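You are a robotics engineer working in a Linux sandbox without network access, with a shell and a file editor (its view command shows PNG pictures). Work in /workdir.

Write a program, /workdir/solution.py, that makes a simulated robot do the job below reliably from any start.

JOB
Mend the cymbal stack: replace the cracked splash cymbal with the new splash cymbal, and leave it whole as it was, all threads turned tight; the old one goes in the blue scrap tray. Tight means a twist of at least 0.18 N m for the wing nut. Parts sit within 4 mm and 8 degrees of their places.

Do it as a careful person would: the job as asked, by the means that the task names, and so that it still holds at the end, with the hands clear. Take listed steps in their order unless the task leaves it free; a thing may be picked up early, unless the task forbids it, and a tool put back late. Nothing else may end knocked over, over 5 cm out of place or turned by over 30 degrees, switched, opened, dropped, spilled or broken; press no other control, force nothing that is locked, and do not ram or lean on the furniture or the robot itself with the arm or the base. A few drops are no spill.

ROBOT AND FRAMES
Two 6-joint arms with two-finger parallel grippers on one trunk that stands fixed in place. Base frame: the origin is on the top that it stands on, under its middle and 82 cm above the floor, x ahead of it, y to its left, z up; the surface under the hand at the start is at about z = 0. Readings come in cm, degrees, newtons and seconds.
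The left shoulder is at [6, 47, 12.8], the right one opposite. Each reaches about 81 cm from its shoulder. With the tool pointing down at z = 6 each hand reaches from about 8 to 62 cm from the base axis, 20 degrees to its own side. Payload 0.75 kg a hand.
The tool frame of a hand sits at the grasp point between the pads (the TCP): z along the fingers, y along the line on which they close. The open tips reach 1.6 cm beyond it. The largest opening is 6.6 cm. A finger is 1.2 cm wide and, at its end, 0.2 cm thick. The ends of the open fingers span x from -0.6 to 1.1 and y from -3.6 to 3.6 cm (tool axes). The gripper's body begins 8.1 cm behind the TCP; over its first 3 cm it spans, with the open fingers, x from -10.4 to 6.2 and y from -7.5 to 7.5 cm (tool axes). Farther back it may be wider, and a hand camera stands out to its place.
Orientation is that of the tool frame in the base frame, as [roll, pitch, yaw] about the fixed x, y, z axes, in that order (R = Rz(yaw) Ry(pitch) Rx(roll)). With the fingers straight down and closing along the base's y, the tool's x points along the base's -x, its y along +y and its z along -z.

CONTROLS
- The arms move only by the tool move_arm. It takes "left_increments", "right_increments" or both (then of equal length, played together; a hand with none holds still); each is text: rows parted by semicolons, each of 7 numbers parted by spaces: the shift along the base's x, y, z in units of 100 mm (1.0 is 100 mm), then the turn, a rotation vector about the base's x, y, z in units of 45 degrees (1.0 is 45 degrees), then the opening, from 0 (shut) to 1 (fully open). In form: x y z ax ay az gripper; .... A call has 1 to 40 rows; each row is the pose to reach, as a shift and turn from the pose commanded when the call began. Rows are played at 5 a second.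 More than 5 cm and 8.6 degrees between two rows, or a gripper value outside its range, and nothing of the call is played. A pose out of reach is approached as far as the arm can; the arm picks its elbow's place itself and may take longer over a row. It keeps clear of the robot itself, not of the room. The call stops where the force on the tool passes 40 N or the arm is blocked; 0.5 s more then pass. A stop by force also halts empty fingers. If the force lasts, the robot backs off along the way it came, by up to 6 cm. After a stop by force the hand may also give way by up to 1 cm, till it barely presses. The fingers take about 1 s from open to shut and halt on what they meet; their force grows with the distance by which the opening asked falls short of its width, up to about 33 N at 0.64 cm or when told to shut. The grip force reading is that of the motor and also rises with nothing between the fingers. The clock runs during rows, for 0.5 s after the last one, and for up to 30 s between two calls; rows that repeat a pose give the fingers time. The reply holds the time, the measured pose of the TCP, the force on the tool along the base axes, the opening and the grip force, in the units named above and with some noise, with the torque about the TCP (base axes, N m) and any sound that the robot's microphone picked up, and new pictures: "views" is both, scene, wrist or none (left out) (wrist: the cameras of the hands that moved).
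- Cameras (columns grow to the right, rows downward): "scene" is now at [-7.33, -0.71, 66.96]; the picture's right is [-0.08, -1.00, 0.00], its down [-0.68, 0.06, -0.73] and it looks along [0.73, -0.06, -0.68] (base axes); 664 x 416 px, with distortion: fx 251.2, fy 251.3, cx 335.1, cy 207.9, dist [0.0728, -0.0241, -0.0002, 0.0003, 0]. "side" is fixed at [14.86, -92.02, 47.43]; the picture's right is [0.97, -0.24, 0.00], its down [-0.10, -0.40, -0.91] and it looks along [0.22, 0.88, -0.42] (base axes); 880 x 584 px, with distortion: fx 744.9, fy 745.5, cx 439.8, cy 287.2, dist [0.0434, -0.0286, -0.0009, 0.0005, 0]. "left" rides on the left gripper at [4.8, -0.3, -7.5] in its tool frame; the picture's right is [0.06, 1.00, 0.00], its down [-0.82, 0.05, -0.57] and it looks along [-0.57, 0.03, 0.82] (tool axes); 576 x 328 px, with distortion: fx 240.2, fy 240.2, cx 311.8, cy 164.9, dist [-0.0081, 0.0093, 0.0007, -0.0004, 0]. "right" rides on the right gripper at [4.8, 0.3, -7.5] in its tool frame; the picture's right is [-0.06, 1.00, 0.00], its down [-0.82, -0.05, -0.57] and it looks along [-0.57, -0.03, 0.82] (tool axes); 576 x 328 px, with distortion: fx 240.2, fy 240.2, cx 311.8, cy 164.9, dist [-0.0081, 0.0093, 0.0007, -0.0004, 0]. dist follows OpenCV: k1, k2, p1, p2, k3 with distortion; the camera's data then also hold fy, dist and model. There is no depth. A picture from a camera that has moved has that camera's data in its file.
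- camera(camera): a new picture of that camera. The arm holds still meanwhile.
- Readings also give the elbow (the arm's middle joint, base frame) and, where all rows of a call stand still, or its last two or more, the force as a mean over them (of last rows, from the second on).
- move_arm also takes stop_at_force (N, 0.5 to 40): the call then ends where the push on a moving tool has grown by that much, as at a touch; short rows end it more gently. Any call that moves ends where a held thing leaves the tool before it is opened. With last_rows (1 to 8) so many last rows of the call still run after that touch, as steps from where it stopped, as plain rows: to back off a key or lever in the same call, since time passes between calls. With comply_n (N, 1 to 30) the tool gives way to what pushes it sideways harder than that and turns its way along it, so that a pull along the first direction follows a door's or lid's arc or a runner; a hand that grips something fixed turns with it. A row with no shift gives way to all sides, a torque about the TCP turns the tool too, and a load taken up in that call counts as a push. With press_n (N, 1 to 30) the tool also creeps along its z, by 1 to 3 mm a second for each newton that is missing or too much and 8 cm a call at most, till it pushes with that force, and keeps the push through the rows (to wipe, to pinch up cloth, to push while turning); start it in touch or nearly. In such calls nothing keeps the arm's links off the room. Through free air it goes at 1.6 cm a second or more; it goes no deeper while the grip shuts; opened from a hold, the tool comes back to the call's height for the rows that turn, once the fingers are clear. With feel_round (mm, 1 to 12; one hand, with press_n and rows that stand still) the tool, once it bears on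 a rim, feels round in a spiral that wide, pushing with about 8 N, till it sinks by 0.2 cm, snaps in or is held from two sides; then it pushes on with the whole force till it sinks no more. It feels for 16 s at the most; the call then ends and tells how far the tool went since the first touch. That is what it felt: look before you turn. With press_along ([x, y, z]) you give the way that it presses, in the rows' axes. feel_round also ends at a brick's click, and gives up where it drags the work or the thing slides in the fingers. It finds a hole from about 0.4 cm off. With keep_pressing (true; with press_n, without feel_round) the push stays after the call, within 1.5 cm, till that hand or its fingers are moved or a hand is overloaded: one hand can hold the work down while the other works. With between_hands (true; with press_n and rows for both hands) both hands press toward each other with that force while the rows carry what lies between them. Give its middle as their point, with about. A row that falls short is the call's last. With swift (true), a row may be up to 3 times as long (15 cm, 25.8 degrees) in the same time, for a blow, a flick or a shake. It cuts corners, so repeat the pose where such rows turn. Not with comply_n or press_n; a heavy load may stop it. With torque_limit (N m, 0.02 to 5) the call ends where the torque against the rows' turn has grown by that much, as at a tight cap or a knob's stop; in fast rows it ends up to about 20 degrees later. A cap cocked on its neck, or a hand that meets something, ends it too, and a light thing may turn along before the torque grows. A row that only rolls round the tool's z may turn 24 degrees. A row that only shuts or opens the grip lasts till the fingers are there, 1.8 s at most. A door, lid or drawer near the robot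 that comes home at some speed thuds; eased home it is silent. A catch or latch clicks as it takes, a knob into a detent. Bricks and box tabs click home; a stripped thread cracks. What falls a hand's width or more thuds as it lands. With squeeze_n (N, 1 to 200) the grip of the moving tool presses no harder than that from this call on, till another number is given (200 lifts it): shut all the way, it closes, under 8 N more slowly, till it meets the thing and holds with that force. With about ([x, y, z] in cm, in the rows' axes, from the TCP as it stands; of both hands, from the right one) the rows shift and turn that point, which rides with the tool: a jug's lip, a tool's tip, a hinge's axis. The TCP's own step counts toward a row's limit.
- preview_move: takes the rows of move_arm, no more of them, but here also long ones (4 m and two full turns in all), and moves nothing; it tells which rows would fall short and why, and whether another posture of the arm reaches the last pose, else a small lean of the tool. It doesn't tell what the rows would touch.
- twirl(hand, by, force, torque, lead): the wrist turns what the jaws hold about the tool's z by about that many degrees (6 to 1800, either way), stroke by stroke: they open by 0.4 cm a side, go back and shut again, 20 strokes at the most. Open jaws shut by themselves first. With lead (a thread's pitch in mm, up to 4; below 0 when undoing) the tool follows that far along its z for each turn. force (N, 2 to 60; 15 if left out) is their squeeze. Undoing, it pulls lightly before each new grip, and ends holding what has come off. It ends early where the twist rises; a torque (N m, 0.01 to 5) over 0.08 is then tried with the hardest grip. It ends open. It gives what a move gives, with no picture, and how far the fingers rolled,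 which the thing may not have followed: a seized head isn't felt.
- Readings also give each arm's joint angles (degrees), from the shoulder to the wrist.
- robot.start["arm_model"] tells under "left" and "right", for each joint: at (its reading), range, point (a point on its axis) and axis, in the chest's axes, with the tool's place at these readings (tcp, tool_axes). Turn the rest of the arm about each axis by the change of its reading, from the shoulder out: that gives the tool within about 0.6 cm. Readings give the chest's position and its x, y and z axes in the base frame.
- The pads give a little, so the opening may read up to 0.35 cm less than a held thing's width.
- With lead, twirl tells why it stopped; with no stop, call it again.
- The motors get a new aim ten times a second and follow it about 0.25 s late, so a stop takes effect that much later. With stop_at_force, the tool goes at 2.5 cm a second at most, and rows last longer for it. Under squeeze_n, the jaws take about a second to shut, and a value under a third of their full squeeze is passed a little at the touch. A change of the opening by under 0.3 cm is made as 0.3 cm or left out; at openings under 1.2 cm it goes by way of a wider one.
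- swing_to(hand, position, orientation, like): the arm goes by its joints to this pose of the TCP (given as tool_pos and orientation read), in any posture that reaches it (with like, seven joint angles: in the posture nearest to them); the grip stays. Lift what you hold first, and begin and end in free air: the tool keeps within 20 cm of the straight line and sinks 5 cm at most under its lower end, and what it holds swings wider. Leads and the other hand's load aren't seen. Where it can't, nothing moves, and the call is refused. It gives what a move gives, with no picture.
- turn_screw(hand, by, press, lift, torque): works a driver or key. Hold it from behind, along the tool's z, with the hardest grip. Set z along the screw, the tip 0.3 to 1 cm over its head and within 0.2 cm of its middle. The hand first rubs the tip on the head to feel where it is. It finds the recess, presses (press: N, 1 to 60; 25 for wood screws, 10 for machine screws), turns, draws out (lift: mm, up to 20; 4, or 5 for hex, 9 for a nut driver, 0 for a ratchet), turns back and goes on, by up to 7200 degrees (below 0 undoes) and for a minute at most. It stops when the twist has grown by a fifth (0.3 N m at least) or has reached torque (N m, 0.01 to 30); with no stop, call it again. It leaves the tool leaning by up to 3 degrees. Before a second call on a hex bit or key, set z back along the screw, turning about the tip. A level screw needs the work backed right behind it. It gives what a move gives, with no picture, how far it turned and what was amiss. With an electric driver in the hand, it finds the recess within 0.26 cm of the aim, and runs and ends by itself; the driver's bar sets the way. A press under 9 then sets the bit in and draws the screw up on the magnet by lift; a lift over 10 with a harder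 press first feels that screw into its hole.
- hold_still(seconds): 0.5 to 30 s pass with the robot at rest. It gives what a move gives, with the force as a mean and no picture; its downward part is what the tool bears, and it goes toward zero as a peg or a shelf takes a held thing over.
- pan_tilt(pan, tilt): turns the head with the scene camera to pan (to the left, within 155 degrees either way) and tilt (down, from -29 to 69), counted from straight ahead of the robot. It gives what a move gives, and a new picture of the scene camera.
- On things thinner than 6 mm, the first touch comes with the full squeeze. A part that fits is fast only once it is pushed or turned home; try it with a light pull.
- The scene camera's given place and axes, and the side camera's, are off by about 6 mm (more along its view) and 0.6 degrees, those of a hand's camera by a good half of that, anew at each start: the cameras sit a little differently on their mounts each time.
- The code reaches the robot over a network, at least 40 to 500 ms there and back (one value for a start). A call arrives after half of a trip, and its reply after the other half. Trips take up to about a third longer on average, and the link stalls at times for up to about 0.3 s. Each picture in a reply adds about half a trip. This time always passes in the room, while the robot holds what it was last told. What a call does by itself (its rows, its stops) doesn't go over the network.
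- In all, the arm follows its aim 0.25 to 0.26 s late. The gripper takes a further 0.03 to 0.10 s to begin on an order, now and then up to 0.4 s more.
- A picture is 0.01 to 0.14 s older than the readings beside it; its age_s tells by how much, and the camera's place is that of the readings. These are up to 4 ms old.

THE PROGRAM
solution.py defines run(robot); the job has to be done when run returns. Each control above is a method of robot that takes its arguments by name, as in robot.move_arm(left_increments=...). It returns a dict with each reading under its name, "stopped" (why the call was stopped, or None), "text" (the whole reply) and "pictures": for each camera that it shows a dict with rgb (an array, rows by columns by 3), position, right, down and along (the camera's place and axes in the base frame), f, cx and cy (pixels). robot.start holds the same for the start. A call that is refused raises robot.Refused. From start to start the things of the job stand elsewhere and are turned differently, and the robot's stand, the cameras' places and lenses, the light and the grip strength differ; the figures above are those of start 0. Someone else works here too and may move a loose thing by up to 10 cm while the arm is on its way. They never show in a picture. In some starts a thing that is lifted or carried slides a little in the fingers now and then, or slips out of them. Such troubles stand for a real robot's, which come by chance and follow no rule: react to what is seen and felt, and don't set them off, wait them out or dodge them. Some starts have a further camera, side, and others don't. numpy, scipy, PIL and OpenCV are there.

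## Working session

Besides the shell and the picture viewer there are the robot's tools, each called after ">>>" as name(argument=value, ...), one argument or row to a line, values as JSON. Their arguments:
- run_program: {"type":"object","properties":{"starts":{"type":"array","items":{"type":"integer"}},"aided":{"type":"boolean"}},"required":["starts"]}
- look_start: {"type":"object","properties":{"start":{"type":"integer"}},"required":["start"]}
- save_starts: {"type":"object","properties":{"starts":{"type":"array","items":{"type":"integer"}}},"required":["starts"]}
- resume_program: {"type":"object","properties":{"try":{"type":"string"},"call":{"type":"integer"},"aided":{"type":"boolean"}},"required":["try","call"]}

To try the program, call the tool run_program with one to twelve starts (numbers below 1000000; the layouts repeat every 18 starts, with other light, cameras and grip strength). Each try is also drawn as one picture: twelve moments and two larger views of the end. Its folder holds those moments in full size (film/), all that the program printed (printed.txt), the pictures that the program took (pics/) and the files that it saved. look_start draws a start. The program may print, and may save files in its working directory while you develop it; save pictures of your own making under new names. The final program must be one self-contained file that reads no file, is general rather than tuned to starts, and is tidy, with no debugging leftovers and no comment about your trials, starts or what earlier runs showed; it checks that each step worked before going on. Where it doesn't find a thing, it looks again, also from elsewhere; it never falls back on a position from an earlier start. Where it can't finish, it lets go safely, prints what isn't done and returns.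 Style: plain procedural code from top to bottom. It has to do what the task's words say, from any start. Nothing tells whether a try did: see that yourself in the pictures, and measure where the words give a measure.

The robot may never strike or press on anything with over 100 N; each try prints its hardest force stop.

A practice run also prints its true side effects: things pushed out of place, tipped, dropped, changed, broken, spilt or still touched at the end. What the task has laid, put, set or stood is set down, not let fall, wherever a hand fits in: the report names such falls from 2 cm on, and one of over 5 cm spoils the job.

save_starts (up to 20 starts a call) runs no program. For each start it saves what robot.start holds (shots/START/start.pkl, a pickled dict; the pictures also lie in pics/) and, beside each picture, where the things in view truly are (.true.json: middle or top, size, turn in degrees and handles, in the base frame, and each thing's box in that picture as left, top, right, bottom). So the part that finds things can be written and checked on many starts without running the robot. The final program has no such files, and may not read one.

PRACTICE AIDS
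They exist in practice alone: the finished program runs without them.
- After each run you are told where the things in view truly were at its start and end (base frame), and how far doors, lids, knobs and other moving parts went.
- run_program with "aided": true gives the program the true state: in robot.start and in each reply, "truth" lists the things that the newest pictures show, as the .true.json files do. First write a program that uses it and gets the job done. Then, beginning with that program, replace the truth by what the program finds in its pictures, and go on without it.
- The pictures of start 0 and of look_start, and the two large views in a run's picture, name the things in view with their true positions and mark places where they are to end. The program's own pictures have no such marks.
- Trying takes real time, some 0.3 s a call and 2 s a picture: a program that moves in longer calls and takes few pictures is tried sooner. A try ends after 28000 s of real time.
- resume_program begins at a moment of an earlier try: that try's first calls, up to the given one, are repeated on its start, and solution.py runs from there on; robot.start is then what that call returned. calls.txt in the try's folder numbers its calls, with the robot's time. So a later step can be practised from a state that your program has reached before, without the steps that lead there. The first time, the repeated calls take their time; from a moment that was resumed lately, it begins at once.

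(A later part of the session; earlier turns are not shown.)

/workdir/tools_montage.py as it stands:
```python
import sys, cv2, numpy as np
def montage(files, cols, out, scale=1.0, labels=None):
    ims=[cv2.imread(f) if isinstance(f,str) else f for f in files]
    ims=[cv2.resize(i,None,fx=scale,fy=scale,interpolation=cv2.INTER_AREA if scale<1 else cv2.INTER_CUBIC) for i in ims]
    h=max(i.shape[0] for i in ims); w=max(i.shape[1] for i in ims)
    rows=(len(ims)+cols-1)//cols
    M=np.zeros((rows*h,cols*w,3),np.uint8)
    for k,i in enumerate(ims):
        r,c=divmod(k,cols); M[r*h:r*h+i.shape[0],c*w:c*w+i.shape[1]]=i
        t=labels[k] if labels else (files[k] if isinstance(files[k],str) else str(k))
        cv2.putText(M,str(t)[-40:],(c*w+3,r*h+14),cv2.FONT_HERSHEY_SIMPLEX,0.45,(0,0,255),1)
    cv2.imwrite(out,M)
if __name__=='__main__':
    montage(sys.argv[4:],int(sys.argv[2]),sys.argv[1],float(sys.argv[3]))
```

```bash
cd /workdir; grep -E "^[0-9]|cymbal stand|leaflet|new splash" v/all.txt | cut -c1-100 | awk '/^[0-9]/{printf "\n%s ", $1; next}{printf "%s", substr($0,5,55)}'; echo; grep -c side v/all.txt; python3 - <<'E'
import cv2
from tools_montage import montage
ims=[]
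for s,(x0,y0,x1,y1) in [(13,(230,0,450,170)),(14,(210,50,410,200)),(5,(190,10,420,175)),(1,(320,10,500,170))]:
    im=cv2.imread(f'shots/{s}/pics/000_scene.png')[y0:y1,x0:x1]
    ims.append(im)
montage(ims,2,'v/leaf.png',4)
E
python3 tools_montage.py v/side.png 2 1 shots/{0,1,2,8}/pics/000_side.png
```

```text
0  cymbal leaflet [61.7, -15.8, 13.3] [42.0, 19.3, 26.5]  cymbal stand [38.3, -10.0, 6.9] [13.2, 13.2, 12.2] -90 new splash cymbal [39.3, 16.0, 5.4] [20.0, 20.0, 2.3] 
1  cymbal leaflet [62.7, 6.3, 13.3] [42.0, 19.3, 26.5] -8 cymbal stand [38.3, 10.0, 6.9] [13.2, 13.2, 12.2] -90. new splash cymbal [39.3, 36.0, 5.4] [20.0, 20.0, 2.3] 
2  cymbal leaflet [52.1, -0.6, 13.3] [42.0, 19.3, 26.5] - cymbal stand [28.3, 0.0, 6.9] [13.2, 13.2, 12.2] -90.0 new splash cymbal [29.3, 26.0, 5.4] [20.0, 20.0, 2.3] 
3  cymbal leaflet [62.1, -7.3, 13.3] [42.0, 19.3, 26.5] - cymbal stand [38.3, -5.0, 6.9] [13.2, 13.2, 12.2] -90. new splash cymbal [39.3, 21.0, 5.4] [20.0, 20.0, 2.3] 
4  cymbal leaflet [52.8, 3.2, 13.3] [42.0, 19.3, 26.5] -9 cymbal stand [28.3, 0.0, 6.9] [13.2, 13.2, 12.2] -90.0 new splash cymbal [29.3, 26.0, 5.4] [20.0, 20.0, 2.3] 
5  cymbal leaflet [51.4, 3.2, 13.3] [42.0, 19.3, 26.5] -8 cymbal stand [28.3, 0.0, 6.9] [13.2, 13.2, 12.2] -90.0 new splash cymbal [29.3, 26.0, 5.4] [20.0, 20.0, 2.3] 
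6  cymbal leaflet [51.3, -0.6, 13.3] [42.0, 19.3, 26.5] - cymbal stand [28.3, 0.0, 6.9] [13.2, 13.2, 12.2] -90.0 new splash cymbal [29.3, 26.0, 5.4] [20.0, 20.0, 2.3] 
7  cymbal leaflet [52.1, -7.0, 13.3] [42.0, 19.3, 26.5] - cymbal stand [28.3, 0.0, 6.9] [13.2, 13.2, 12.2] -90.0 new splash cymbal [29.3, 26.0, 5.4] [20.0, 20.0, 2.3] 
8  cymbal leaflet [52.1, -8.5, 13.3] [42.0, 19.3, 26.5] - cymbal stand [28.3, 0.0, 6.9] [13.2, 13.2, 12.2] -90.0 new splash cymbal [29.3, 26.0, 5.4] [20.0, 20.0, 2.3] 
9  cymbal leaflet [53.1, -11.0, 13.3] [42.0, 19.3, 26.5]  cymbal stand [28.3, 0.0, 6.9] [13.2, 13.2, 12.2] -90.0 new splash cymbal [29.3, 26.0, 5.4] [20.0, 20.0, 2.3] 
10  cymbal leaflet [56.6, -2.9, 13.3] [42.0, 19.3, 26.5] - cymbal stand [33.3, -5.0, 6.9] [13.2, 13.2, 12.2] -90. new splash cymbal [34.3, 21.0, 5.4] [20.0, 20.0, 2.3] 
11  cymbal leaflet [52.2, -3.4, 13.3] [42.0, 19.3, 26.5] - cymbal stand [28.3, 0.0, 6.9] [13.2, 13.2, 12.2] -90.0 new splash cymbal [29.3, 26.0, 5.4] [20.0, 20.0, 2.3] 
12  cymbal leaflet [51.9, 0.5, 13.3] [42.0, 19.3, 26.5] -9 cymbal stand [28.3, 0.0, 6.9] [13.2, 13.2, 12.2] -90.0 new splash cymbal [29.3, 26.0, 5.4] [20.0, 20.0, 2.3] 
13  cymbal leaflet [52.6, -4.7, 13.3] [42.0, 19.3, 26.5] - cymbal stand [28.3, 0.0, 6.9] [13.2, 13.2, 12.2] -90.0 new splash cymbal [29.3, 26.0, 5.4] [20.0, 20.0, 2.3] 
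14  cymbal leaflet [57.3, 10.3, 13.3] [42.0, 19.3, 26.5] - cymbal stand [33.3, 5.0, 6.9] [13.2, 13.2, 12.2] -90.0 new splash cymbal [34.3, 31.0, 5.4] [20.0, 20.0, 2.3] 
15  cymbal leaflet [63.4, 2.6, 13.3] [42.0, 19.3, 26.5] -9 cymbal stand [38.3, -5.0, 6.9] [13.2, 13.2, 12.2] -90. new splash cymbal [39.3, 21.0, 5.4] [20.0, 20.0, 2.3] 
16  cymbal leaflet [57.7, -3.8, 13.3] [42.0, 19.3, 26.5] - cymbal stand [33.3, -5.0, 6.9] [13.2, 13.2, 12.2] -90. new splash cymbal [34.3, 21.0, 5.4] [20.0, 20.0, 2.3] 
17  cymbal leaflet [56.4, 4.2, 13.3] [42.0, 19.3, 26.5] -9 cymbal stand [33.3, 5.0, 6.9] [13.2, 13.2, 12.2] -90.0 new splash cymbal [34.3, 31.0, 5.4] [20.0, 20.0, 2.3] 
18
```

View /workdir/v/leaf.png

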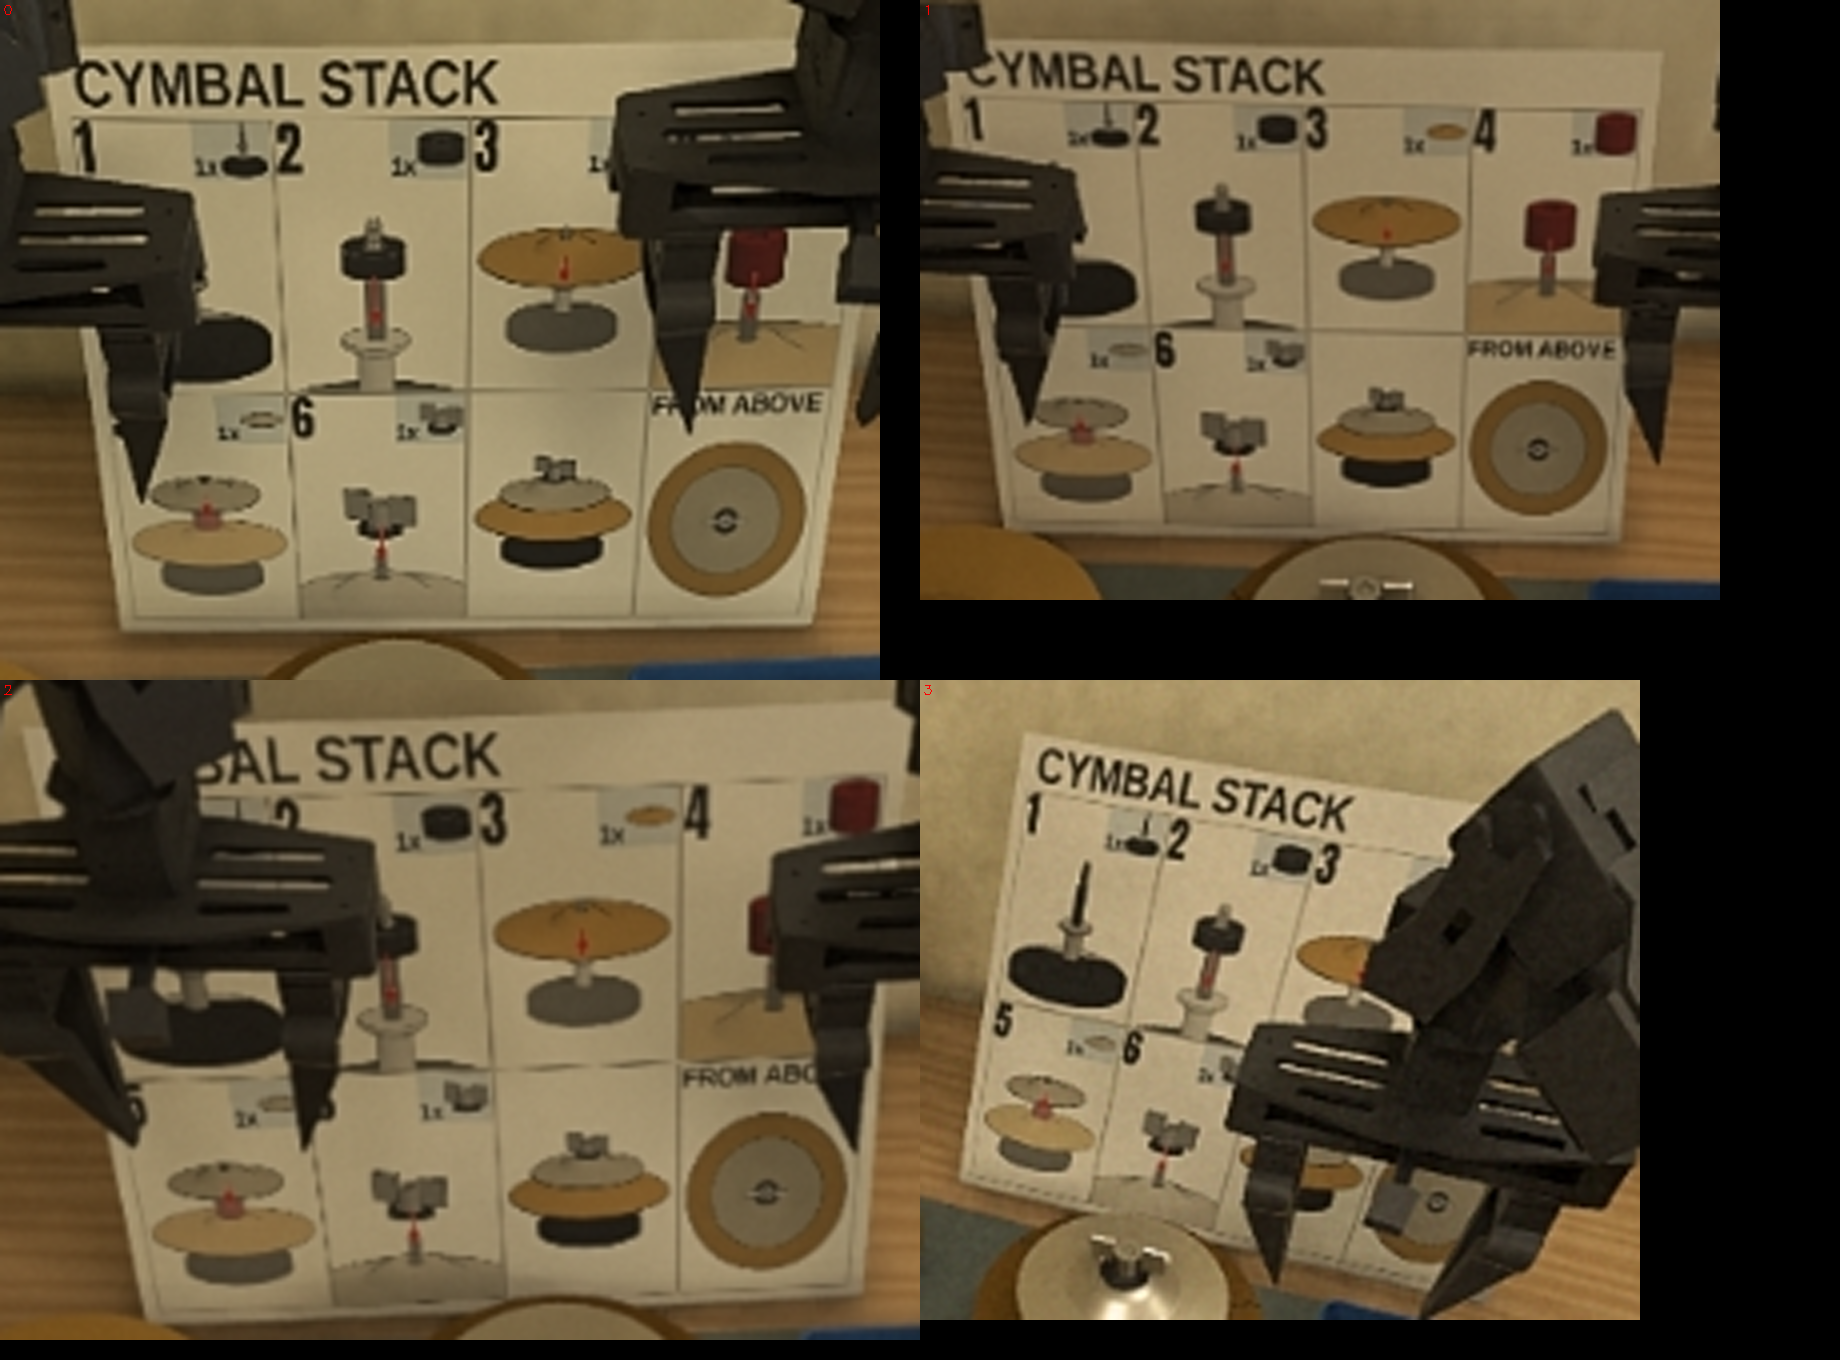

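View /workdir/v/side.png

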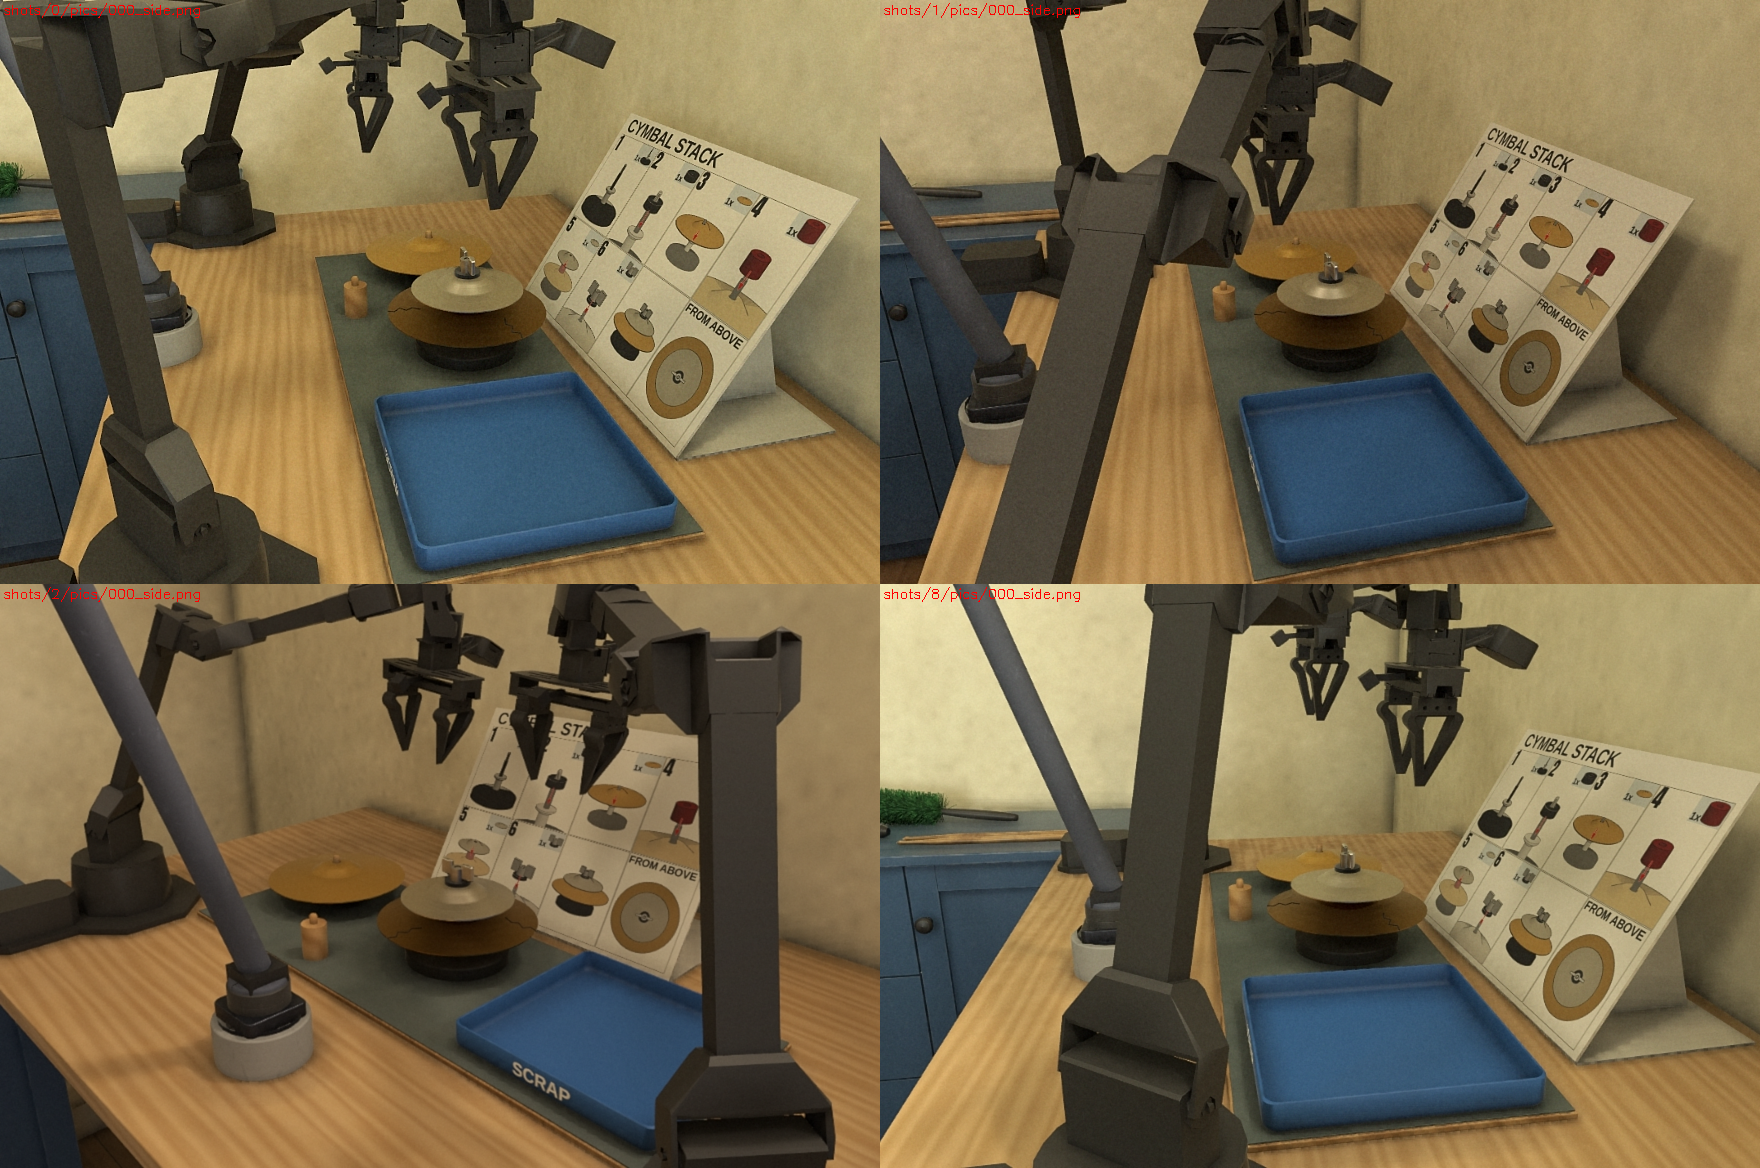

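```bash
cd /workdir
cat > kin.py <<'E'
import numpy as np
from scipy.spatial.transform import Rotation as Rot
def rv(v): return Rot.from_rotvec(np.asarray(v,float)).as_matrix()
def rpy2R(o): return Rot.from_euler('xyz',o,degrees=True).as_matrix()
def R2rpy(R): return Rot.from_matrix(R).as_euler('xyz',degrees=True)
def unit(v): v=np.asarray(v,float); return v/np.linalg.norm(v)
def frame(z,x):
    z=unit(z); x=np.asarray(x,float); x=unit(x-z*(x@z)); return np.column_stack([x,np.cross(z,x),z])
class Arm:
    def __init__(s,start,hand):
        m=start['arm_model'][hand]; c=np.array(start['chest position']); A=np.array(start['chest axes']).T
        idx=[0,1,3,4,5,6]; s.idx=idx
        s.at=np.array(m['at'])[idx]; s.rng=np.array(m['range'])[idx]
        s.pt=np.array(m['point'])[idx]@A.T+c; s.ax=np.array([unit(a) for a in np.array(m['axis'])[idx]])@A.T
        s.p0=A@np.array(m['tcp'])+c; s.R0=Rot.from_matrix(A@np.array(m['tool_axes']).T).as_matrix()
    def fk(s,q,full=False):
        R=np.eye(3); t=np.zeros(3); P=[];Ax=[]
        for i in range(6):
            P.append(R@s.pt[i]+t); Ax.append(R@s.ax[i])
            Ri=rv(s.ax[i]*np.radians(q[i]-s.at[i])); t=R@(s.pt[i]-Ri@s.pt[i])+t; R=R@Ri
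        p=R@s.p0+t; Rt=R@s.R0
        return (p,Rt,np.array(P),np.array(Ax)) if full else (p,Rt)
    def jac(s,q):
        p,R,P,A=s.fk(q,True); return np.vstack([np.cross(A,p-P).T,A.T])
    def ik(s,p,R,q0,iters=60):
        q=np.array(q0,float)
        for _ in range(iters):
            pp,RR,P,A=s.fk(q,True)
            e=np.r_[p-pp,20*Rot.from_matrix(R@RR.T).as_rotvec()]
            if np.linalg.norm(e)<1e-3: break
            J=np.vstack([np.cross(A,pp-P).T,20*A.T])
            d=np.degrees(np.linalg.solve(J.T@J+0.5*np.eye(6),J.T@e))
            d*=min(1,20/np.abs(d).max()); q=np.clip(q+d,s.rng[:,0],s.rng[:,1])
        return q,np.linalg.norm(e)
E
cat > solution.py <<'E'
import sys, os, pickle, time
import numpy as np
def run(robot):
    print(os.getcwd(), os.listdir('.'), os.path.exists('/workdir/kin.py'), __file__)
    sys.path.insert(0,'/workdir')
    try:
        import kin; print('import ok')
    except Exception as e: print('no import',e)
    print([m for m in dir(robot) if not m.startswith('_')])
    t=time.time()
    r=robot.move_arm(right_increments="0 0 0.2 0 0 0 1; 0 0 0.2 0 0 0 1", views='none'); print(r['text'], time.time()-t); print(r.keys())
    r=robot.camera(camera='right'); print(r['text'], time.time()-t); print(r.keys())
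    r=robot.preview_move(right_increments="0 0 0.2 0 0 0 1; 5 0 0.2 0 0 0 1"); print(r['text'], time.time()-t); print(r.keys())
    r=robot.pan_tilt(pan=-10,tilt=55); print(r['text'], time.time()-t)
    r=robot.hold_still(seconds=1); print(r['text'], time.time()-t)
    print(r.get('truth'))
E
```

```text
(no output)
```

>>> run_program(
  starts=[2],
  aided=true,
)

```text
start 2: the program ran to its end; ended at 4 s after 5 calls; force stops 0; side effects: none; picture: runs/002_start2/film.png
truly, at the start (base frame, cm): new splash cymbal middle [29.3, 26.0, 5.4], turned -90.0 degrees; bell cymbal middle [28.3, 0.0, 10.0], turned -90.0 degrees; wing nut middle [28.3, 0.0, 12.4], turned -90.0 degrees; cracked splash cymbal middle [28.3, 0.0, 7.2], turned -90.0 degrees; scrap top [25.8, -25.0, 1.2], turned -90.0 degrees; cymbal stand middle [28.3, 0.0, 6.9], turned -90.0 degrees; cymbal leaflet middle [52.1, -0.6, 13.3], turned -90.0 degrees; cymbal board middle [25.8, -0.5, 3.8], turned -90.0 degrees; blue scrap tray middle [25.8, -25.0, 2.2], turned -90.0 degrees
truly, at the end (base frame, cm): new splash cymbal middle [29.3, 26.0, 5.4], turned -90.0 degrees; bell cymbal middle [28.3, 0.0, 10.0], turned -90.0 degrees; wing nut middle [28.3, 0.0, 12.4], turned -90.0 degrees; cracked splash cymbal middle [28.3, 0.0, 7.2], turned -90.0 degrees; scrap top [25.8, -25.0, 1.2], turned -90.0 degrees; cymbal stand middle [28.3, 0.0, 6.9], turned -90.0 degrees; cymbal leaflet middle [52.1, -0.6, 13.3], turned -90.0 degrees; cymbal board middle [25.8, -0.5, 3.8], turned -90.0 degrees; blue scrap tray middle [25.8, -25.0, 2.2], turned -90.0 degrees
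 20.8, 0.0, 56.2, 0.1, 103.9, 52.1]
left_elbow: [15.9, 34.1, 38.69]
right_tool_pos: [33.38, -11.35, 27.74]
right_orientation: [-179.4, -0.4, -179.7]
right_ft_force: [-6.4, -8.7, -6.8]
right_ft_torque: [0.17, -0.14, -0.02]
right_gripper_width: 6.61
right_gripper_force: 0.1
right_joint angles: [52.5, 21.8, 0.0, 50.3, 0.0, 108.6, 52.2]
right_elbow: [16.1, -33.77, 38.5]
chest position: [-0.0, -0.0, 12.8]
chest axes: [[1.0, 0.0, 0.0], [0.0, 1.0, 0.0], [0.0, 0.0, 1.0]]
head pan, tilt: [-9.9, 55.1] 1.7365214824676514
time_s: 4.1
left_tool_pos: [33.46, 11.2, 25.49]
left_orientation: [179.3, -0.6, 179.7]
left_ft_force: [3.0, -2.0, 1.6]
left_mean force: [2.24, -3.1, 2.08]
left_ft_torque: [0.04, 0.02, 0.01]
left_gripper_width: 6.61
left_gripper_force: 0.0
left_joint angles: [52.5, 20.8, 0.0, 56.3, 0.1, 103.9, 52.1]
left_elbow: [15.9, 34.1, 38.69]
right_tool_pos: [33.39, -11.35, 27.74]
right_orientation: [-179.5, -0.4, -179.7]
right_ft_force: [-6.5, -7.4, -6.3]
right_mean force: [-6.12, -8.14, -5.96]
right_ft_torque: [0.15, -0.13, 0.01]
right_gripper_width: 6.61
right_gripper_force: 0.0
right_joint angles: [52.5, 21.8, 0.0, 50.2, 0.0, 108.7, 52.2]
right_elbow: [16.1, -33.78, 38.4]
chest position: [-0.0, -0.0, 12.8]
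chest axes: [[1.0, 0.0, 0.0], [0.0, 1.0, 0.0], [0.0, 0.0, 1.0]]
head pan, tilt: [-9.9, 55.1] 2.221652030944824
[{'name': 'new splash cymbal', 'centre': [29.3, 26.0, 5.4], 'size': [20.0, 20.0, 2.3], 'yaw': -90.0, 'tilt': 0, 'foot_top_z': [4.2, 6.5]}, {'name': 'bell cymbal', 'centre': [28.3, 0.0, 10.0], 'size': [14.0, 14.0, 1.9], 'yaw': -90.0, 'tilt': 0, 'foot_top_z': [9.1, 11.0]}, {'name': 'wing nut', 'centre': [28.3, 0.0, 12.4], 'size': [5.2, 3.2, 2.8], 'yaw': -90.0, 'tilt': 0, 'foot_top_z': [11.0, 13.8]}, {'name': 'cracked splash cymbal', 'centre': [28.3, 0.0, 7.2], 'size': [20.0, 20.0, 2.3], 'yaw': -90.0, 'tilt': 0, 'foot_top_z': [6.1, 8.4]}, {'name': 'scrap', 'top': [25.8, -25.0, 1.2], 'size': [22.9, 22.9], 'yaw': -90.0}, {'name': 'cymbal stand', 'centre': [28.3, 0.0, 6.9], 'size': [13.2, 13.2, 12.2], 'yaw': -90.0, 'tilt': 0, 'foot_top_z': [0.8, 13.0]}, {'name': 'cymbal leaflet', 'centre': [52.1, -0.6, 13.3], 'size': [42.0, 19.3, 26.5], 'yaw': -90.0, 'tilt': 0, 'foot_top_z': [0.0, 26.5]}, {'name': 'cymbal board', 'centre': [25.8, -0.5, 3.8], 'size': [74.0, 28.0, 7.5], 'yaw': -90.0, 'tilt': 0, 'foot_top_z': [0.0, 7.5]}, {'name': 'blue scrap tray', 'centre': [25.8, -25.0, 2.2], 'size': [23.5, 23.5, 2.8], 'yaw': -90.0, 'tilt': 0, 'foot_top_z': [0.8, 3.6]}]
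```

```bash
cd /workdir; ls -R runs/002_start2 | head -40; cat runs/002_start2/calls.txt; grep -vE "^(left|right)_|^chest|^head" runs/002_start2/printed.txt | cut -c1-900
```

```text
runs/002_start2:
calls.txt
film
film.png
pics
printed.txt
solution.py

runs/002_start2/film:
00_0s.png
01_0s.png
02_0s.png
03_3s.png
04_3s.png
05_3s.png
06_3s.png
07_3s.png
08_3s.png
09_4s.png
10_4s.png
11_4s.png

runs/002_start2/pics:
000_left.json
000_left.png
000_right.json
000_right.png
000_scene.json
000_scene.png
000_side.json
000_side.png
002_right.json
002_right.png
004_scene.json
004_scene.png
1 1.2 s move_arm
2 1.2 s camera
3 1.4 s preview_move
4 2.5 s pan_tilt
5 4.1 s hold_still
/workdir/runs/002_start2 ['.link', 'solution.py', 'printed.txt', 'pics'] True solution.py
import ok
['Refused', 'start']
time_s: 1.2
right joints allow a turn about the tool's z of: [120.0, -220.0]
dict_keys(['stopped', 'text', 'time_s', 'left_tool_pos', 'left_orientation', 'left_ft_force', 'left_ft_torque', 'left_gripper_width', 'left_gripper_force', 'left_joint angles', 'left_elbow', 'right_tool_pos', 'right_orientation', 'right_ft_force', 'right_ft_torque', 'right_gripper_width', 'right_gripper_force', 'right_joint angles', 'right_elbow', "right joints allow a turn about the tool's z of", 'chest position', 'chest axes', 'head pan, tilt', 'truth', 'pictures'])
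taken 0.7473790645599365
dict_keys(['stopped', 'text', 'taken', 'truth', 'pictures'])
right hand would fall short: row 2 (row 2: joint 5 at its end (1 is at the shoulder); short by 45.8 cm and 0.0 degrees; no clear posture reaches the last pose from here) 0.8553869724273682
dict_keys(['stopped', 'text', 'right hand would fall short', 'truth', 'pictures'])
time_s: 2.5
time_s: 4.1
[{'name': 'new splash cymbal', 'centre': [29.3, 26.0, 5.4], 'size': [20.0, 20.0, 2.3], 'yaw': -90.0, 'tilt': 0, 'foot_top_z': [4.2, 6.5]}, {'name': 'bell cymbal', 'centre': [28.3, 0.0, 10.0], 'size': [14.0, 14.0, 1.9], 'yaw': -90.0, 'tilt': 0, 'foot_top_z': [9.1, 11.0]}, {'name': 'wing nut', 'centre': [28.3, 0.0, 12.4], 'size': [5.2, 3.2, 2.8], 'yaw': -90.0, 'tilt': 0, 'foot_top_z': [11.0, 13.8]}, {'name': 'cracked splash cymbal', 'centre': [28.3, 0.0, 7.2], 'size': [20.0, 20.0, 2.3], 'yaw': -90.0, 'tilt': 0, 'foot_top_z': [6.1, 8.4]}, {'name': 'scrap', 'top': [25.8, -25.0, 1.2], 'size': [22.9, 22.9], 'yaw': -90.0}, {'name': 'cymbal stand', 'centre': [28.3, 0.0, 6.9], 'size': [13.2, 13.2, 12.2], 'yaw': -90.0, 'tilt': 0, 'foot_top_z': [0.8, 13.0]}, {'name': 'cymbal leaflet', 'centre': [52.1, -0.6, 13.3], 'size': [42.0, 19.3, 26.5], 'yaw': -90.0, 'tilt': 0, 'foot_top_z': [0.0, 26.5]}, {'na
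```

```bash
cd /workdir; cat > dev.py <<'E'
"""dev harness: logs every call into log.pkl of the run folder"""
import pickle, time, numpy as np
from kin import *
class Logged:
    def __init__(s,robot):
        s._r=robot; s.start=robot.start; s.Refused=robot.Refused; s._n=0
        s._f=open('log.pkl','wb'); s._dump('start',{},robot.start)
    def _dump(s,name,kw,r):
        d={k:v for k,v in r.items() if k!='pictures'}
        d['pictures']={c:{a:b for a,b in p.items() if a!='rgb'} for c,p in r.get('pictures',{}).items()}
        pickle.dump((s._n,name,kw,d),s._f); s._f.flush()
    def note(s,tag,**kw):
        pickle.dump((s._n,'note',dict(tag=tag,**kw),{}),s._f); s._f.flush()
    def __getattr__(s,name):
        def call(**kw):
            s._n+=1
            r=getattr(s._r,name)(**kw); s._dump(name,kw,r); return r
        return call
def load(run):
    out=[]
    with open(f'/workdir/runs/{run}/log.pkl','rb') as f:
        while True:
            try: out.append(pickle.load(f))
            except EOFError: return out
class Bot:
    def __init__(s,robot):
        s.r=robot; s.last=robot.start
        s.arm={h:Arm(robot.start,h) for h in('left','right')}
        s.grip={'left':1.,'right':1.}
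    def pose(s,h): return np.array(s.last[h+'_tool_pos']),rpy2R(s.last[h+'_orientation'])
    def q(s,h): return np.array(s.last[h+'_joint angles'])[[0,1,3,4,5,6]]
    def rows(s,h,rows,**kw):
        txt='; '.join(' '.join(f'{v:.5f}' for v in [*(np.array(d)/10),*(np.degrees(w)/45),g]) for d,w,g in rows)
        kw.setdefault('views','none')
        s.last=s.r.move_arm(**{h+'_increments':txt},**kw); s.grip[h]=rows[-1][2]; return s.last
    def shift(s,h,d=(0,0,0),w=(0,0,0),g=None,step=3.,ang=7.,hold=0,**kw):
        d=np.array(d,float); w=np.array(w,float); g=s.grip[h] if g is None else g
        n=int(max(1,np.ceil(np.linalg.norm(d)/step),np.ceil(np.degrees(np.linalg.norm(w))/ang)))
        return s.rows(h,[(d*min(1,k/n),w*min(1,k/n),g) for k in range(1,n+1+hold)],**kw)
    def go(s,h,p,R,g=None,n=1,**kw):
        for k in range(n):
            p0,R0=s.pose(h); s.shift(h,np.array(p)-p0,Rot.from_matrix(R@R0.T).as_rotvec(),g,**kw)
        return s.last
    def show(s,h,tag=''):
        l=s.last; print(s.r._n,tag,h,l[h+'_tool_pos'],l[h+'_orientation'],'q',s.q(h),'F',l[h+'_ft_force'],'T',l[h+'_ft_torque'],'w',l[h+'_gripper_width'],l[h+'_gripper_force'],l['stopped'] or '')
    def pic(s,c): return s.r.camera(camera=c)['pictures'][c]
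def tool(az,pitch,roll):
    """tool z at azimuth az, pitched down by pitch; roll 0: camera below, 90: camera to the left of z"""
    a,p,r=np.radians([az,pitch,roll]); z=np.array([np.cos(a)*np.cos(p),np.sin(a)*np.cos(p),-np.sin(p)])
    left=np.array([-np.sin(a),np.cos(a),0]); below=np.cross(left,z)
    return frame(z,below*np.cos(r)+left*np.sin(r))
E
python3 - <<'E'
import pickle,sys
sys.path.insert(0,'/workdir')
from dev import *
np.set_printoptions(precision=1,suppress=True)
st=pickle.load(open('/workdir/shots/2/start.pkl','rb'))
a=Arm(st,'right'); S=np.array([28.3,0,0])
print(tool(0,90,0))
q=a.at
for p,R in [(S+[0,0,20],tool(0,90,0)),(S+[0,0,17],tool(90,90,0)),(S+[0,-8,16],tool(90,45,90)),(S+[0,-13,13],tool(90,20,90)),(S+[0,-13,10],tool(90,5,90)),(S+[0,-13,10],tool(90,5,-90))]:
    q,e=a.ik(p,R,q); print(p,q,round(e,2))
E
```

```text
[[-1.  0.  0.]
 [ 0.  1.  0.]
 [-0.  0. -1.]]
[28.3  0.  20. ] [ 64.6  36.9  40.    0.  103.1  64.6] 0.0
[28.3  0.  17. ] [ 64.6  35.3  48.7  -0.   96.  -25.4] 0.0
[28.3 -8.  16. ] [ 48.1   0.4 114.5  48.4  39.2  16.5] 0.0
[ 28.3 -13.   13. ] [ 34.3   2.7 136.4 102.8  52.8 -47.2] 0.0
[ 28.3 -13.   10. ] [ 32.3  18.1 139.6 118.6  73.6 -70.4] 0.0
[ 28.3 -13.   10. ] [  32.3   17.9  139.5  118.6   73.4 -175. ] 26.29
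```

```bash
cd /workdir; cat > solution.py <<'E'
import sys
sys.path.insert(0,'/workdir')
from dev import *
def run(robot):
    robot=Logged(robot); b=Bot(robot)
    T={t['name']:t for t in robot.start['truth']}
    S=np.array(T['wing nut']['centre']); S[2]=0
    b.go('left',S+[0,30,30],tool(0,90,0)); b.show('left')
    h='right'
    for p,R,g in [(S+[0,0,26],tool(0,90,0),1),(S+[0,0,21],tool(0,90,0),1),(S+[0,0,17.5],tool(0,90,0),1),(S+[0,0,17.5],tool(0,90,0),0),(S+[0,0,17.5],tool(90,90,0),1),
                (S+[0,-4,18],tool(90,60,90),1),(S+[0,-10,17],tool(90,30,90),1),(S+[0,-14,14],tool(90,15,90),1),(S+[0,-14,11],tool(90,5,90),1),(S+[0,-13,9.5],tool(90,5,90),.4),(S+[0,-14,20],tool(90,20,90),1),(S+[0,-5,28],tool(90,90,0),1),(S+[-10,0,28],tool(0,90,0),1)]:
        for k in range(3):
            b.go(h,p,R,g,hold=1); b.show(h,str(p))
        b.pic(h)
    robot.pan_tilt(pan=0,tilt=55)
E
```

```text
(no output)
```

>>> run_program(
  starts=[2],
  aided=true,
)

```text
start 2: the program ran to its end; ended at 57 s after 54 calls; force stops 0; side effects: none; picture: runs/003_start2/film.png
truly, at the start (base frame, cm): new splash cymbal middle [29.3, 26.0, 5.4], turned -90.0 degrees; bell cymbal middle [28.3, 0.0, 10.0], turned -90.0 degrees; wing nut middle [28.3, 0.0, 12.4], turned -90.0 degrees; cracked splash cymbal middle [28.3, 0.0, 7.2], turned -90.0 degrees; scrap top [25.8, -25.0, 1.2], turned -90.0 degrees; cymbal stand middle [28.3, 0.0, 6.9], turned -90.0 degrees; cymbal leaflet middle [52.1, -0.6, 13.3], turned -90.0 degrees; cymbal board middle [25.8, -0.5, 3.8], turned -90.0 degrees; blue scrap tray middle [25.8, -25.0, 2.2], turned -90.0 degrees
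truly, at the end (base frame, cm): new splash cymbal middle [29.3, 26.0, 5.4], turned -90.0 degrees; bell cymbal middle [28.3, 0.0, 10.0], turned -90.0 degrees; wing nut middle [28.3, 0.0, 12.4], turned -90.0 degrees; cracked splash cymbal middle [28.3, 0.0, 7.2], turned -90.0 degrees; scrap top [25.8, -25.0, 1.2], turned -90.0 degrees; cymbal stand middle [28.3, 0.0, 6.9], turned -90.0 degrees; cymbal board middle [25.8, -0.5, 3.8], turned -90.0 degrees; blue scrap tray middle [25.8, -25.0, 2.2], turned -90.0 degrees; cymbal leaflet middle [52.1, -0.6, 13.3], turned -90.0 degrees
w 6.61 0.1 
34 [ 28.3 -14.   11. ] right [28.24, -14.02, 11.17] [95.2, 0.3, -179.7] q [ 30.4  14.9 140.6 115.8  73.2 -68.4] F [1.4, 1.3, 3.4] T [-0.21, 0.0, -0.03] w 6.61 0.0 
35 [ 28.3 -14.   11. ] right [28.43, -14.06, 10.92] [94.7, 0.0, 179.6] q [ 30.4  15.7 140.8 116.8  73.8 -69. ] F [1.7, 0.5, 4.4] T [-0.21, 0.0, 0.04] w 6.61 0.1 
36 [ 28.3 -14.   11. ] right [28.23, -14.04, 10.73] [95.3, -0.3, 180.0] q [ 30.4  15.7 140.8 116.3  73.5 -68.7] F [-0.7, 0.0, -0.7] T [0.23, 0.0, -0.01] w 6.61 0.1 
38 [ 28.3 -13.    9.5] right [28.14, -13.17, 9.52] [95.3, -0.5, -180.0] q [ 32.1  18.8 139.9 118.5  73.9 -70.8] F [-3.2, -2.5, 4.4] T [-0.27, -0.03, 0.0] w 2.61 0.0 
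39 [ 28.3 -13.    9.5] right [28.33, -12.97, 9.46] [94.8, 0.4, 179.9] q [ 32.4  19.3 139.5 119.1  74.2 -71.9] F [-3.5, -2.0, 4.0] T [-0.22, -0.02, 0.02] w 2.61 0.1 
40 [ 28.3 -13.    9.5] right [28.37, -12.97, 9.42] [95.0, 0.1, 179.8] q [ 32.4  19.3 139.5 119.1  74.  -71.7] F [-1.3, -1.5, -1.6] T [0.19, -0.01, 0.09] w 2.61 0.1 
42 [ 28.3 -14.   20. ] right [28.28, -14.04, 19.37] [110.2, -1.0, -179.6] q [ 32.2  -7.6 132.2  89.6  53.2 -27.7] F [0.9, 0.4, -4.9] T [0.18, 0.09, 0.11] w 6.61 0.0 
43 [ 28.3 -14.   20. ] right [28.31, -13.99, 20.03] [110.1, -0.3, 179.9] q [ 32.6  -8.6 131.9  89.3  52.3 -26.8] F [1.9, -0.8, -5.0] T [0.17, 0.11, 0.1] w 6.61 0.1 
44 [ 28.3 -14.   20. ] right [28.36, -13.96, 20.06] [110.1, 0.4, 179.9] q [ 32.6  -8.6 131.9  89.4  52.1 -27.5] F [2.6, -0.4, -2.6] T [0.0, 0.07, 0.25] w 6.61 0.0 
46 [28.3 -5.  28. ] right [28.51, -4.78, 28.59] [178.5, -0.3, -88.8] q [ 61.4  34.3  27.2   1.3 119.5 -29.1] F [-5.3, -11.1, -7.3] T [0.25, -0.01, 0.04] w 6.61 0.1 
47 [28.3 -5.  28. ] right [28.49, -4.74, 27.03] [179.3, -1.3, -89.9] q [ 62.   31.7  35.2   0.  114.7 -28.2] F [8.8, 15.9, 7.8] T [-0.14, 0.2, 0.05] w 6.61 0.0 
48 [28.3 -5.  28. ] right [28.38, -4.97, 27.93] [-179.8, 0.2, -89.9] q [ 6.200e+01  2.980e+01  3.660e+01 -1.000e-01  1.134e+02 -2.810e+01] F [9.7, 14.1, 8.4] T [-0.12, 0.16, 0.08] w 6.61 0.1 
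50 [18.3  0.  28. ] right [18.01, -0.33, 28.91] [-178.3, 1.5, -179.8] q [ 76.3  39.8  16.2  -2.2 125.3  74.8] F [-1.5, -7.0, -2.9] T [0.26, -0.1, -0.02] w 6.61 0.1 
51 [18.3  0.  28. ] right [18.21, 0.42, 26.79] [-178.0, -0.3, 179.8] q [ 75.6  37.6  25.   -0.2 119.4  75.7] F [3.2, 11.2, 3.2] T [-0.23, -0.04, -0.01] w 6.61 0.0 
52 [18.3  0.  28. ] right [18.3, 0.1, 28.19] [179.3, -0.1, 179.9] q [ 75.2  34.8  27.1   0.4 117.5  75.5] F [0.0, 0.9, -3.3] T [0.16, -0.1, -0.07] w 6.61 0.1
```

```bash
cd /workdir; head -24 runs/003_start2/printed.txt | cut -c1-220; ls runs/003_start2/pics/*.png; python3 tools_montage.py v/a.png 3 1.15 runs/003_start2/pics/0[0-4][1-9]_right.png
```

```text
1  left [28.46, 29.75, 30.2] [-179.7, -0.1, -179.9] q [ 37.3 -13.   89.9   0.3 103.   37.5] F [5.2, -4.9, 3.6] T [-0.11, -0.25, 0.0] w 6.61 0.1 
2 [28.3  0.  26. ] right [29.03, -1.71, 25.65] [-179.8, 0.0, -179.9] q [ 63.1  44.1  14.9   0.  121.2  62.9] F [2.4, 4.3, 1.6] T [-0.18, 0.13, 0.03] w 6.61 0.2 
3 [28.3  0.  26. ] right [29.03, -1.67, 25.3] [-179.3, -0.2, -179.9] q [ 6.310e+01  4.410e+01  1.580e+01 -1.000e-01  1.208e+02  6.290e+01] F [0.2, -0.1, -0.3] T [0.0, 0.06, 0.08] w 6.61 0.0 
4 [28.3  0.  26. ] right [28.79, -1.64, 26.17] [179.5, 0.4, -179.9] q [ 6.330e+01  4.370e+01  1.460e+01 -1.000e-01  1.211e+02  6.320e+01] F [-1.4, -4.4, -1.3] T [0.18, -0.03, 0.03] w 6.61 0.1 
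6 [28.3  0.  21. ] right [28.27, -0.05, 20.08] [-178.8, -0.5, 179.9] q [ 6.47e+01  3.88e+01  3.66e+01 -1.00e-01  1.06e+02  6.47e+01] F [3.6, 8.3, 2.7] T [-0.19, 0.13, 0.02] w 6.61 0.0 
7 [28.3  0.  21. ] right [28.31, 0.09, 20.27] [-179.3, -0.3, 179.9] q [ 64.7  38.8  36.2   0.  105.9  64.7] F [3.9, 8.9, 0.6] T [-0.16, 0.15, 0.02] w 6.61 0.2 
8 [28.3  0.  21. ] right [28.27, 0.1, 21.16] [179.9, 0.1, 179.9] q [ 64.7  38.4  35.1   0.  106.4  64.7] F [5.4, 10.0, 1.8] T [-0.12, 0.1, 0.02] w 6.61 0.0 
10 [28.3  0.  17.5] right [28.21, -0.07, 17.6] [179.9, 0.1, -179.8] q [64.7 35.1 48.   0.  96.9 64.4] F [8.6, 17.1, 3.5] T [-0.25, 0.06, -0.01] w 6.61 0.1 
11 [28.3  0.  17.5] right [28.2, -0.02, 17.61] [179.7, 0.1, -179.8] q [64.7 35.  48.1  0.1 96.7 64.4] F [5.7, 11.1, 3.1] T [-0.22, 0.0, -0.03] w 6.61 0.1 
12 [28.3  0.  17.5] right [28.26, -0.04, 17.63] [179.7, 0.1, 180.0] q [64.6 35.  48.   0.1 96.7 64.5] F [1.3, 0.7, -1.4] T [0.08, -0.09, 0.01] w 6.61 0.1 
14 [28.3  0.  17.5] right [28.24, -0.12, 17.81] [179.8, 0.0, -179.9] q [64.6 35.  47.7  0.1 97.1 64.4] F [-0.6, -1.4, -1.3] T [0.09, -0.05, 0.02] w 0.14 0.0 
15 [28.3  0.  17.5] right [28.25, -0.11, 17.82] [179.8, 0.0, 179.9] q [64.6 35.  47.7  0.1 97.1 64.6] F [-3.7, -6.6, -2.7] T [-0.15, 0.11, 0.01] w 0.0 21.6 
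16 [28.3  0.  17.5] right [28.37, 0.08, 17.76] [179.7, 0.1, 179.9] q [64.6 35.5 46.9  0.1 97.3 64.6] F [-5.9, -12.9, -5.3] T [0.22, -0.01, 0.02] w 0.0 21.7 
18 [28.3  0.  17.5] right [28.47, -0.04, 17.5] [178.7, -0.3, -90.2] q [ 64.   36.6  45.5   1.   98.8 -25.6] F [-5.5, -10.7, -3.4] T [0.17, -0.16, -0.01] w 6.61 0.1 
19 [28.3  0.  17.5] right [28.41, 0.13, 16.96] [179.6, -0.5, -89.8] q [ 64.5  36.5  46.7   0.2  97.4 -25.7] F [4.4, 9.6, 4.0] T [-0.16, 0.19, 0.02] w 6.61 0.0 
20 [28.3  0.  17.5] right [28.29, 0.05, 16.86] [179.7, -0.7, -89.8] q [ 64.7  36.2  47.4  -0.1  97.2 -25.6] F [8.2, 17.0, 3.5] T [-0.17, 0.2, 0.02] w 6.61 0.0 
22 [28.3 -4.  18. ] right [28.23, -4.02, 18.46] [152.5, 0.9, 178.8] q [57.2  9.1 91.  16.1 56.7 52. ] F [6.2, 8.9, 1.8] T [-0.13, 0.2, 0.08] w 6.61 0.0 
23 [28.3 -4.  18. ] right [28.26, -3.98, 18.05] [150.3, -0.1, 179.8] q [56.1  8.9 92.9 19.9 54.5 48. ] F [5.4, 9.3, 1.7] T [-0.25, 0.07, 0.09] w 6.61 0.1 
24 [28.3 -4.  18. ] right [28.26, -4.07, 17.91] [150.1, -0.3, -180.0] q [55.9  8.9 93.3 20.4 54.3 47.4] F [5.6, 8.2, 2.1] T [-0.19, 0.11, 0.11] w 6.61 0.2 
26 [ 28.3 -10.   17. ] right [28.32, -9.95, 17.52] [119.5, 0.1, 179.6] q [ 41.6  -3.5 125.2  80.   41.  -15.7] F [4.8, 5.7, -1.3] T [-0.11, -0.13, -0.14] w 6.61 0.1 
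27 [ 28.3 -10.   17. ] right [28.23, -10.04, 17.4] [119.3, 0.6, -180.0] q [ 41.4  -3.5 125.6  80.6  41.3 -17.1] F [0.5, 2.8, 0.4] T [-0.07, -0.07, -0.2] w 6.61 0.1 
28 [ 28.3 -10.   17. ] right [28.2, -10.2, 17.19] [119.9, 0.2, -179.9] q [ 41.3  -3.4 125.6  79.7  41.5 -16.3] F [-2.3, -1.4, 0.2] T [0.0, -0.03, -0.11] w 6.61 0.0 
30 [ 28.3 -14.   14. ] right [28.47, -13.79, 14.14] [105.0, -0.1, 179.9] q [ 31.8   2.7 137.9 105.6  58.5 -50.7] F [1.0, 0.1, 2.9] T [-0.23, -0.06, -0.05] w 6.61 0.1 
31 [ 28.3 -14.   14. ] right [28.31, -14.0, 13.95] [105.0, -0.3, 179.9] q [ 31.6   2.7 138.4 105.7  58.7 -51. ] F [1.4, 1.8, 2.2] T [-0.24, -0.04, -0.06] w 6.61 0.1 
runs/003_start2/pics/000_left.png
runs/003_start2/pics/000_right.png
runs/003_start2/pics/000_scene.png
runs/003_start2/pics/000_side.png
runs/003_start2/pics/006_right.png
runs/003_start2/pics/010_right.png
runs/003_start2/pics/015_right.png
runs/003_start2/pics/019_right.png
runs/003_start2/pics/024_right.png
runs/003_start2/pics/029_right.png
runs/003_start2/pics/034_right.png
runs/003_start2/pics/038_right.png
runs/003_start2/pics/043_right.png
runs/003_start2/pics/047_right.png
runs/003_start2/pics/052_right.png
runs/003_start2/pics/057_right.png
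runs/003_start2/pics/062_right.png
runs/003_start2/pics/063_scene.png
```

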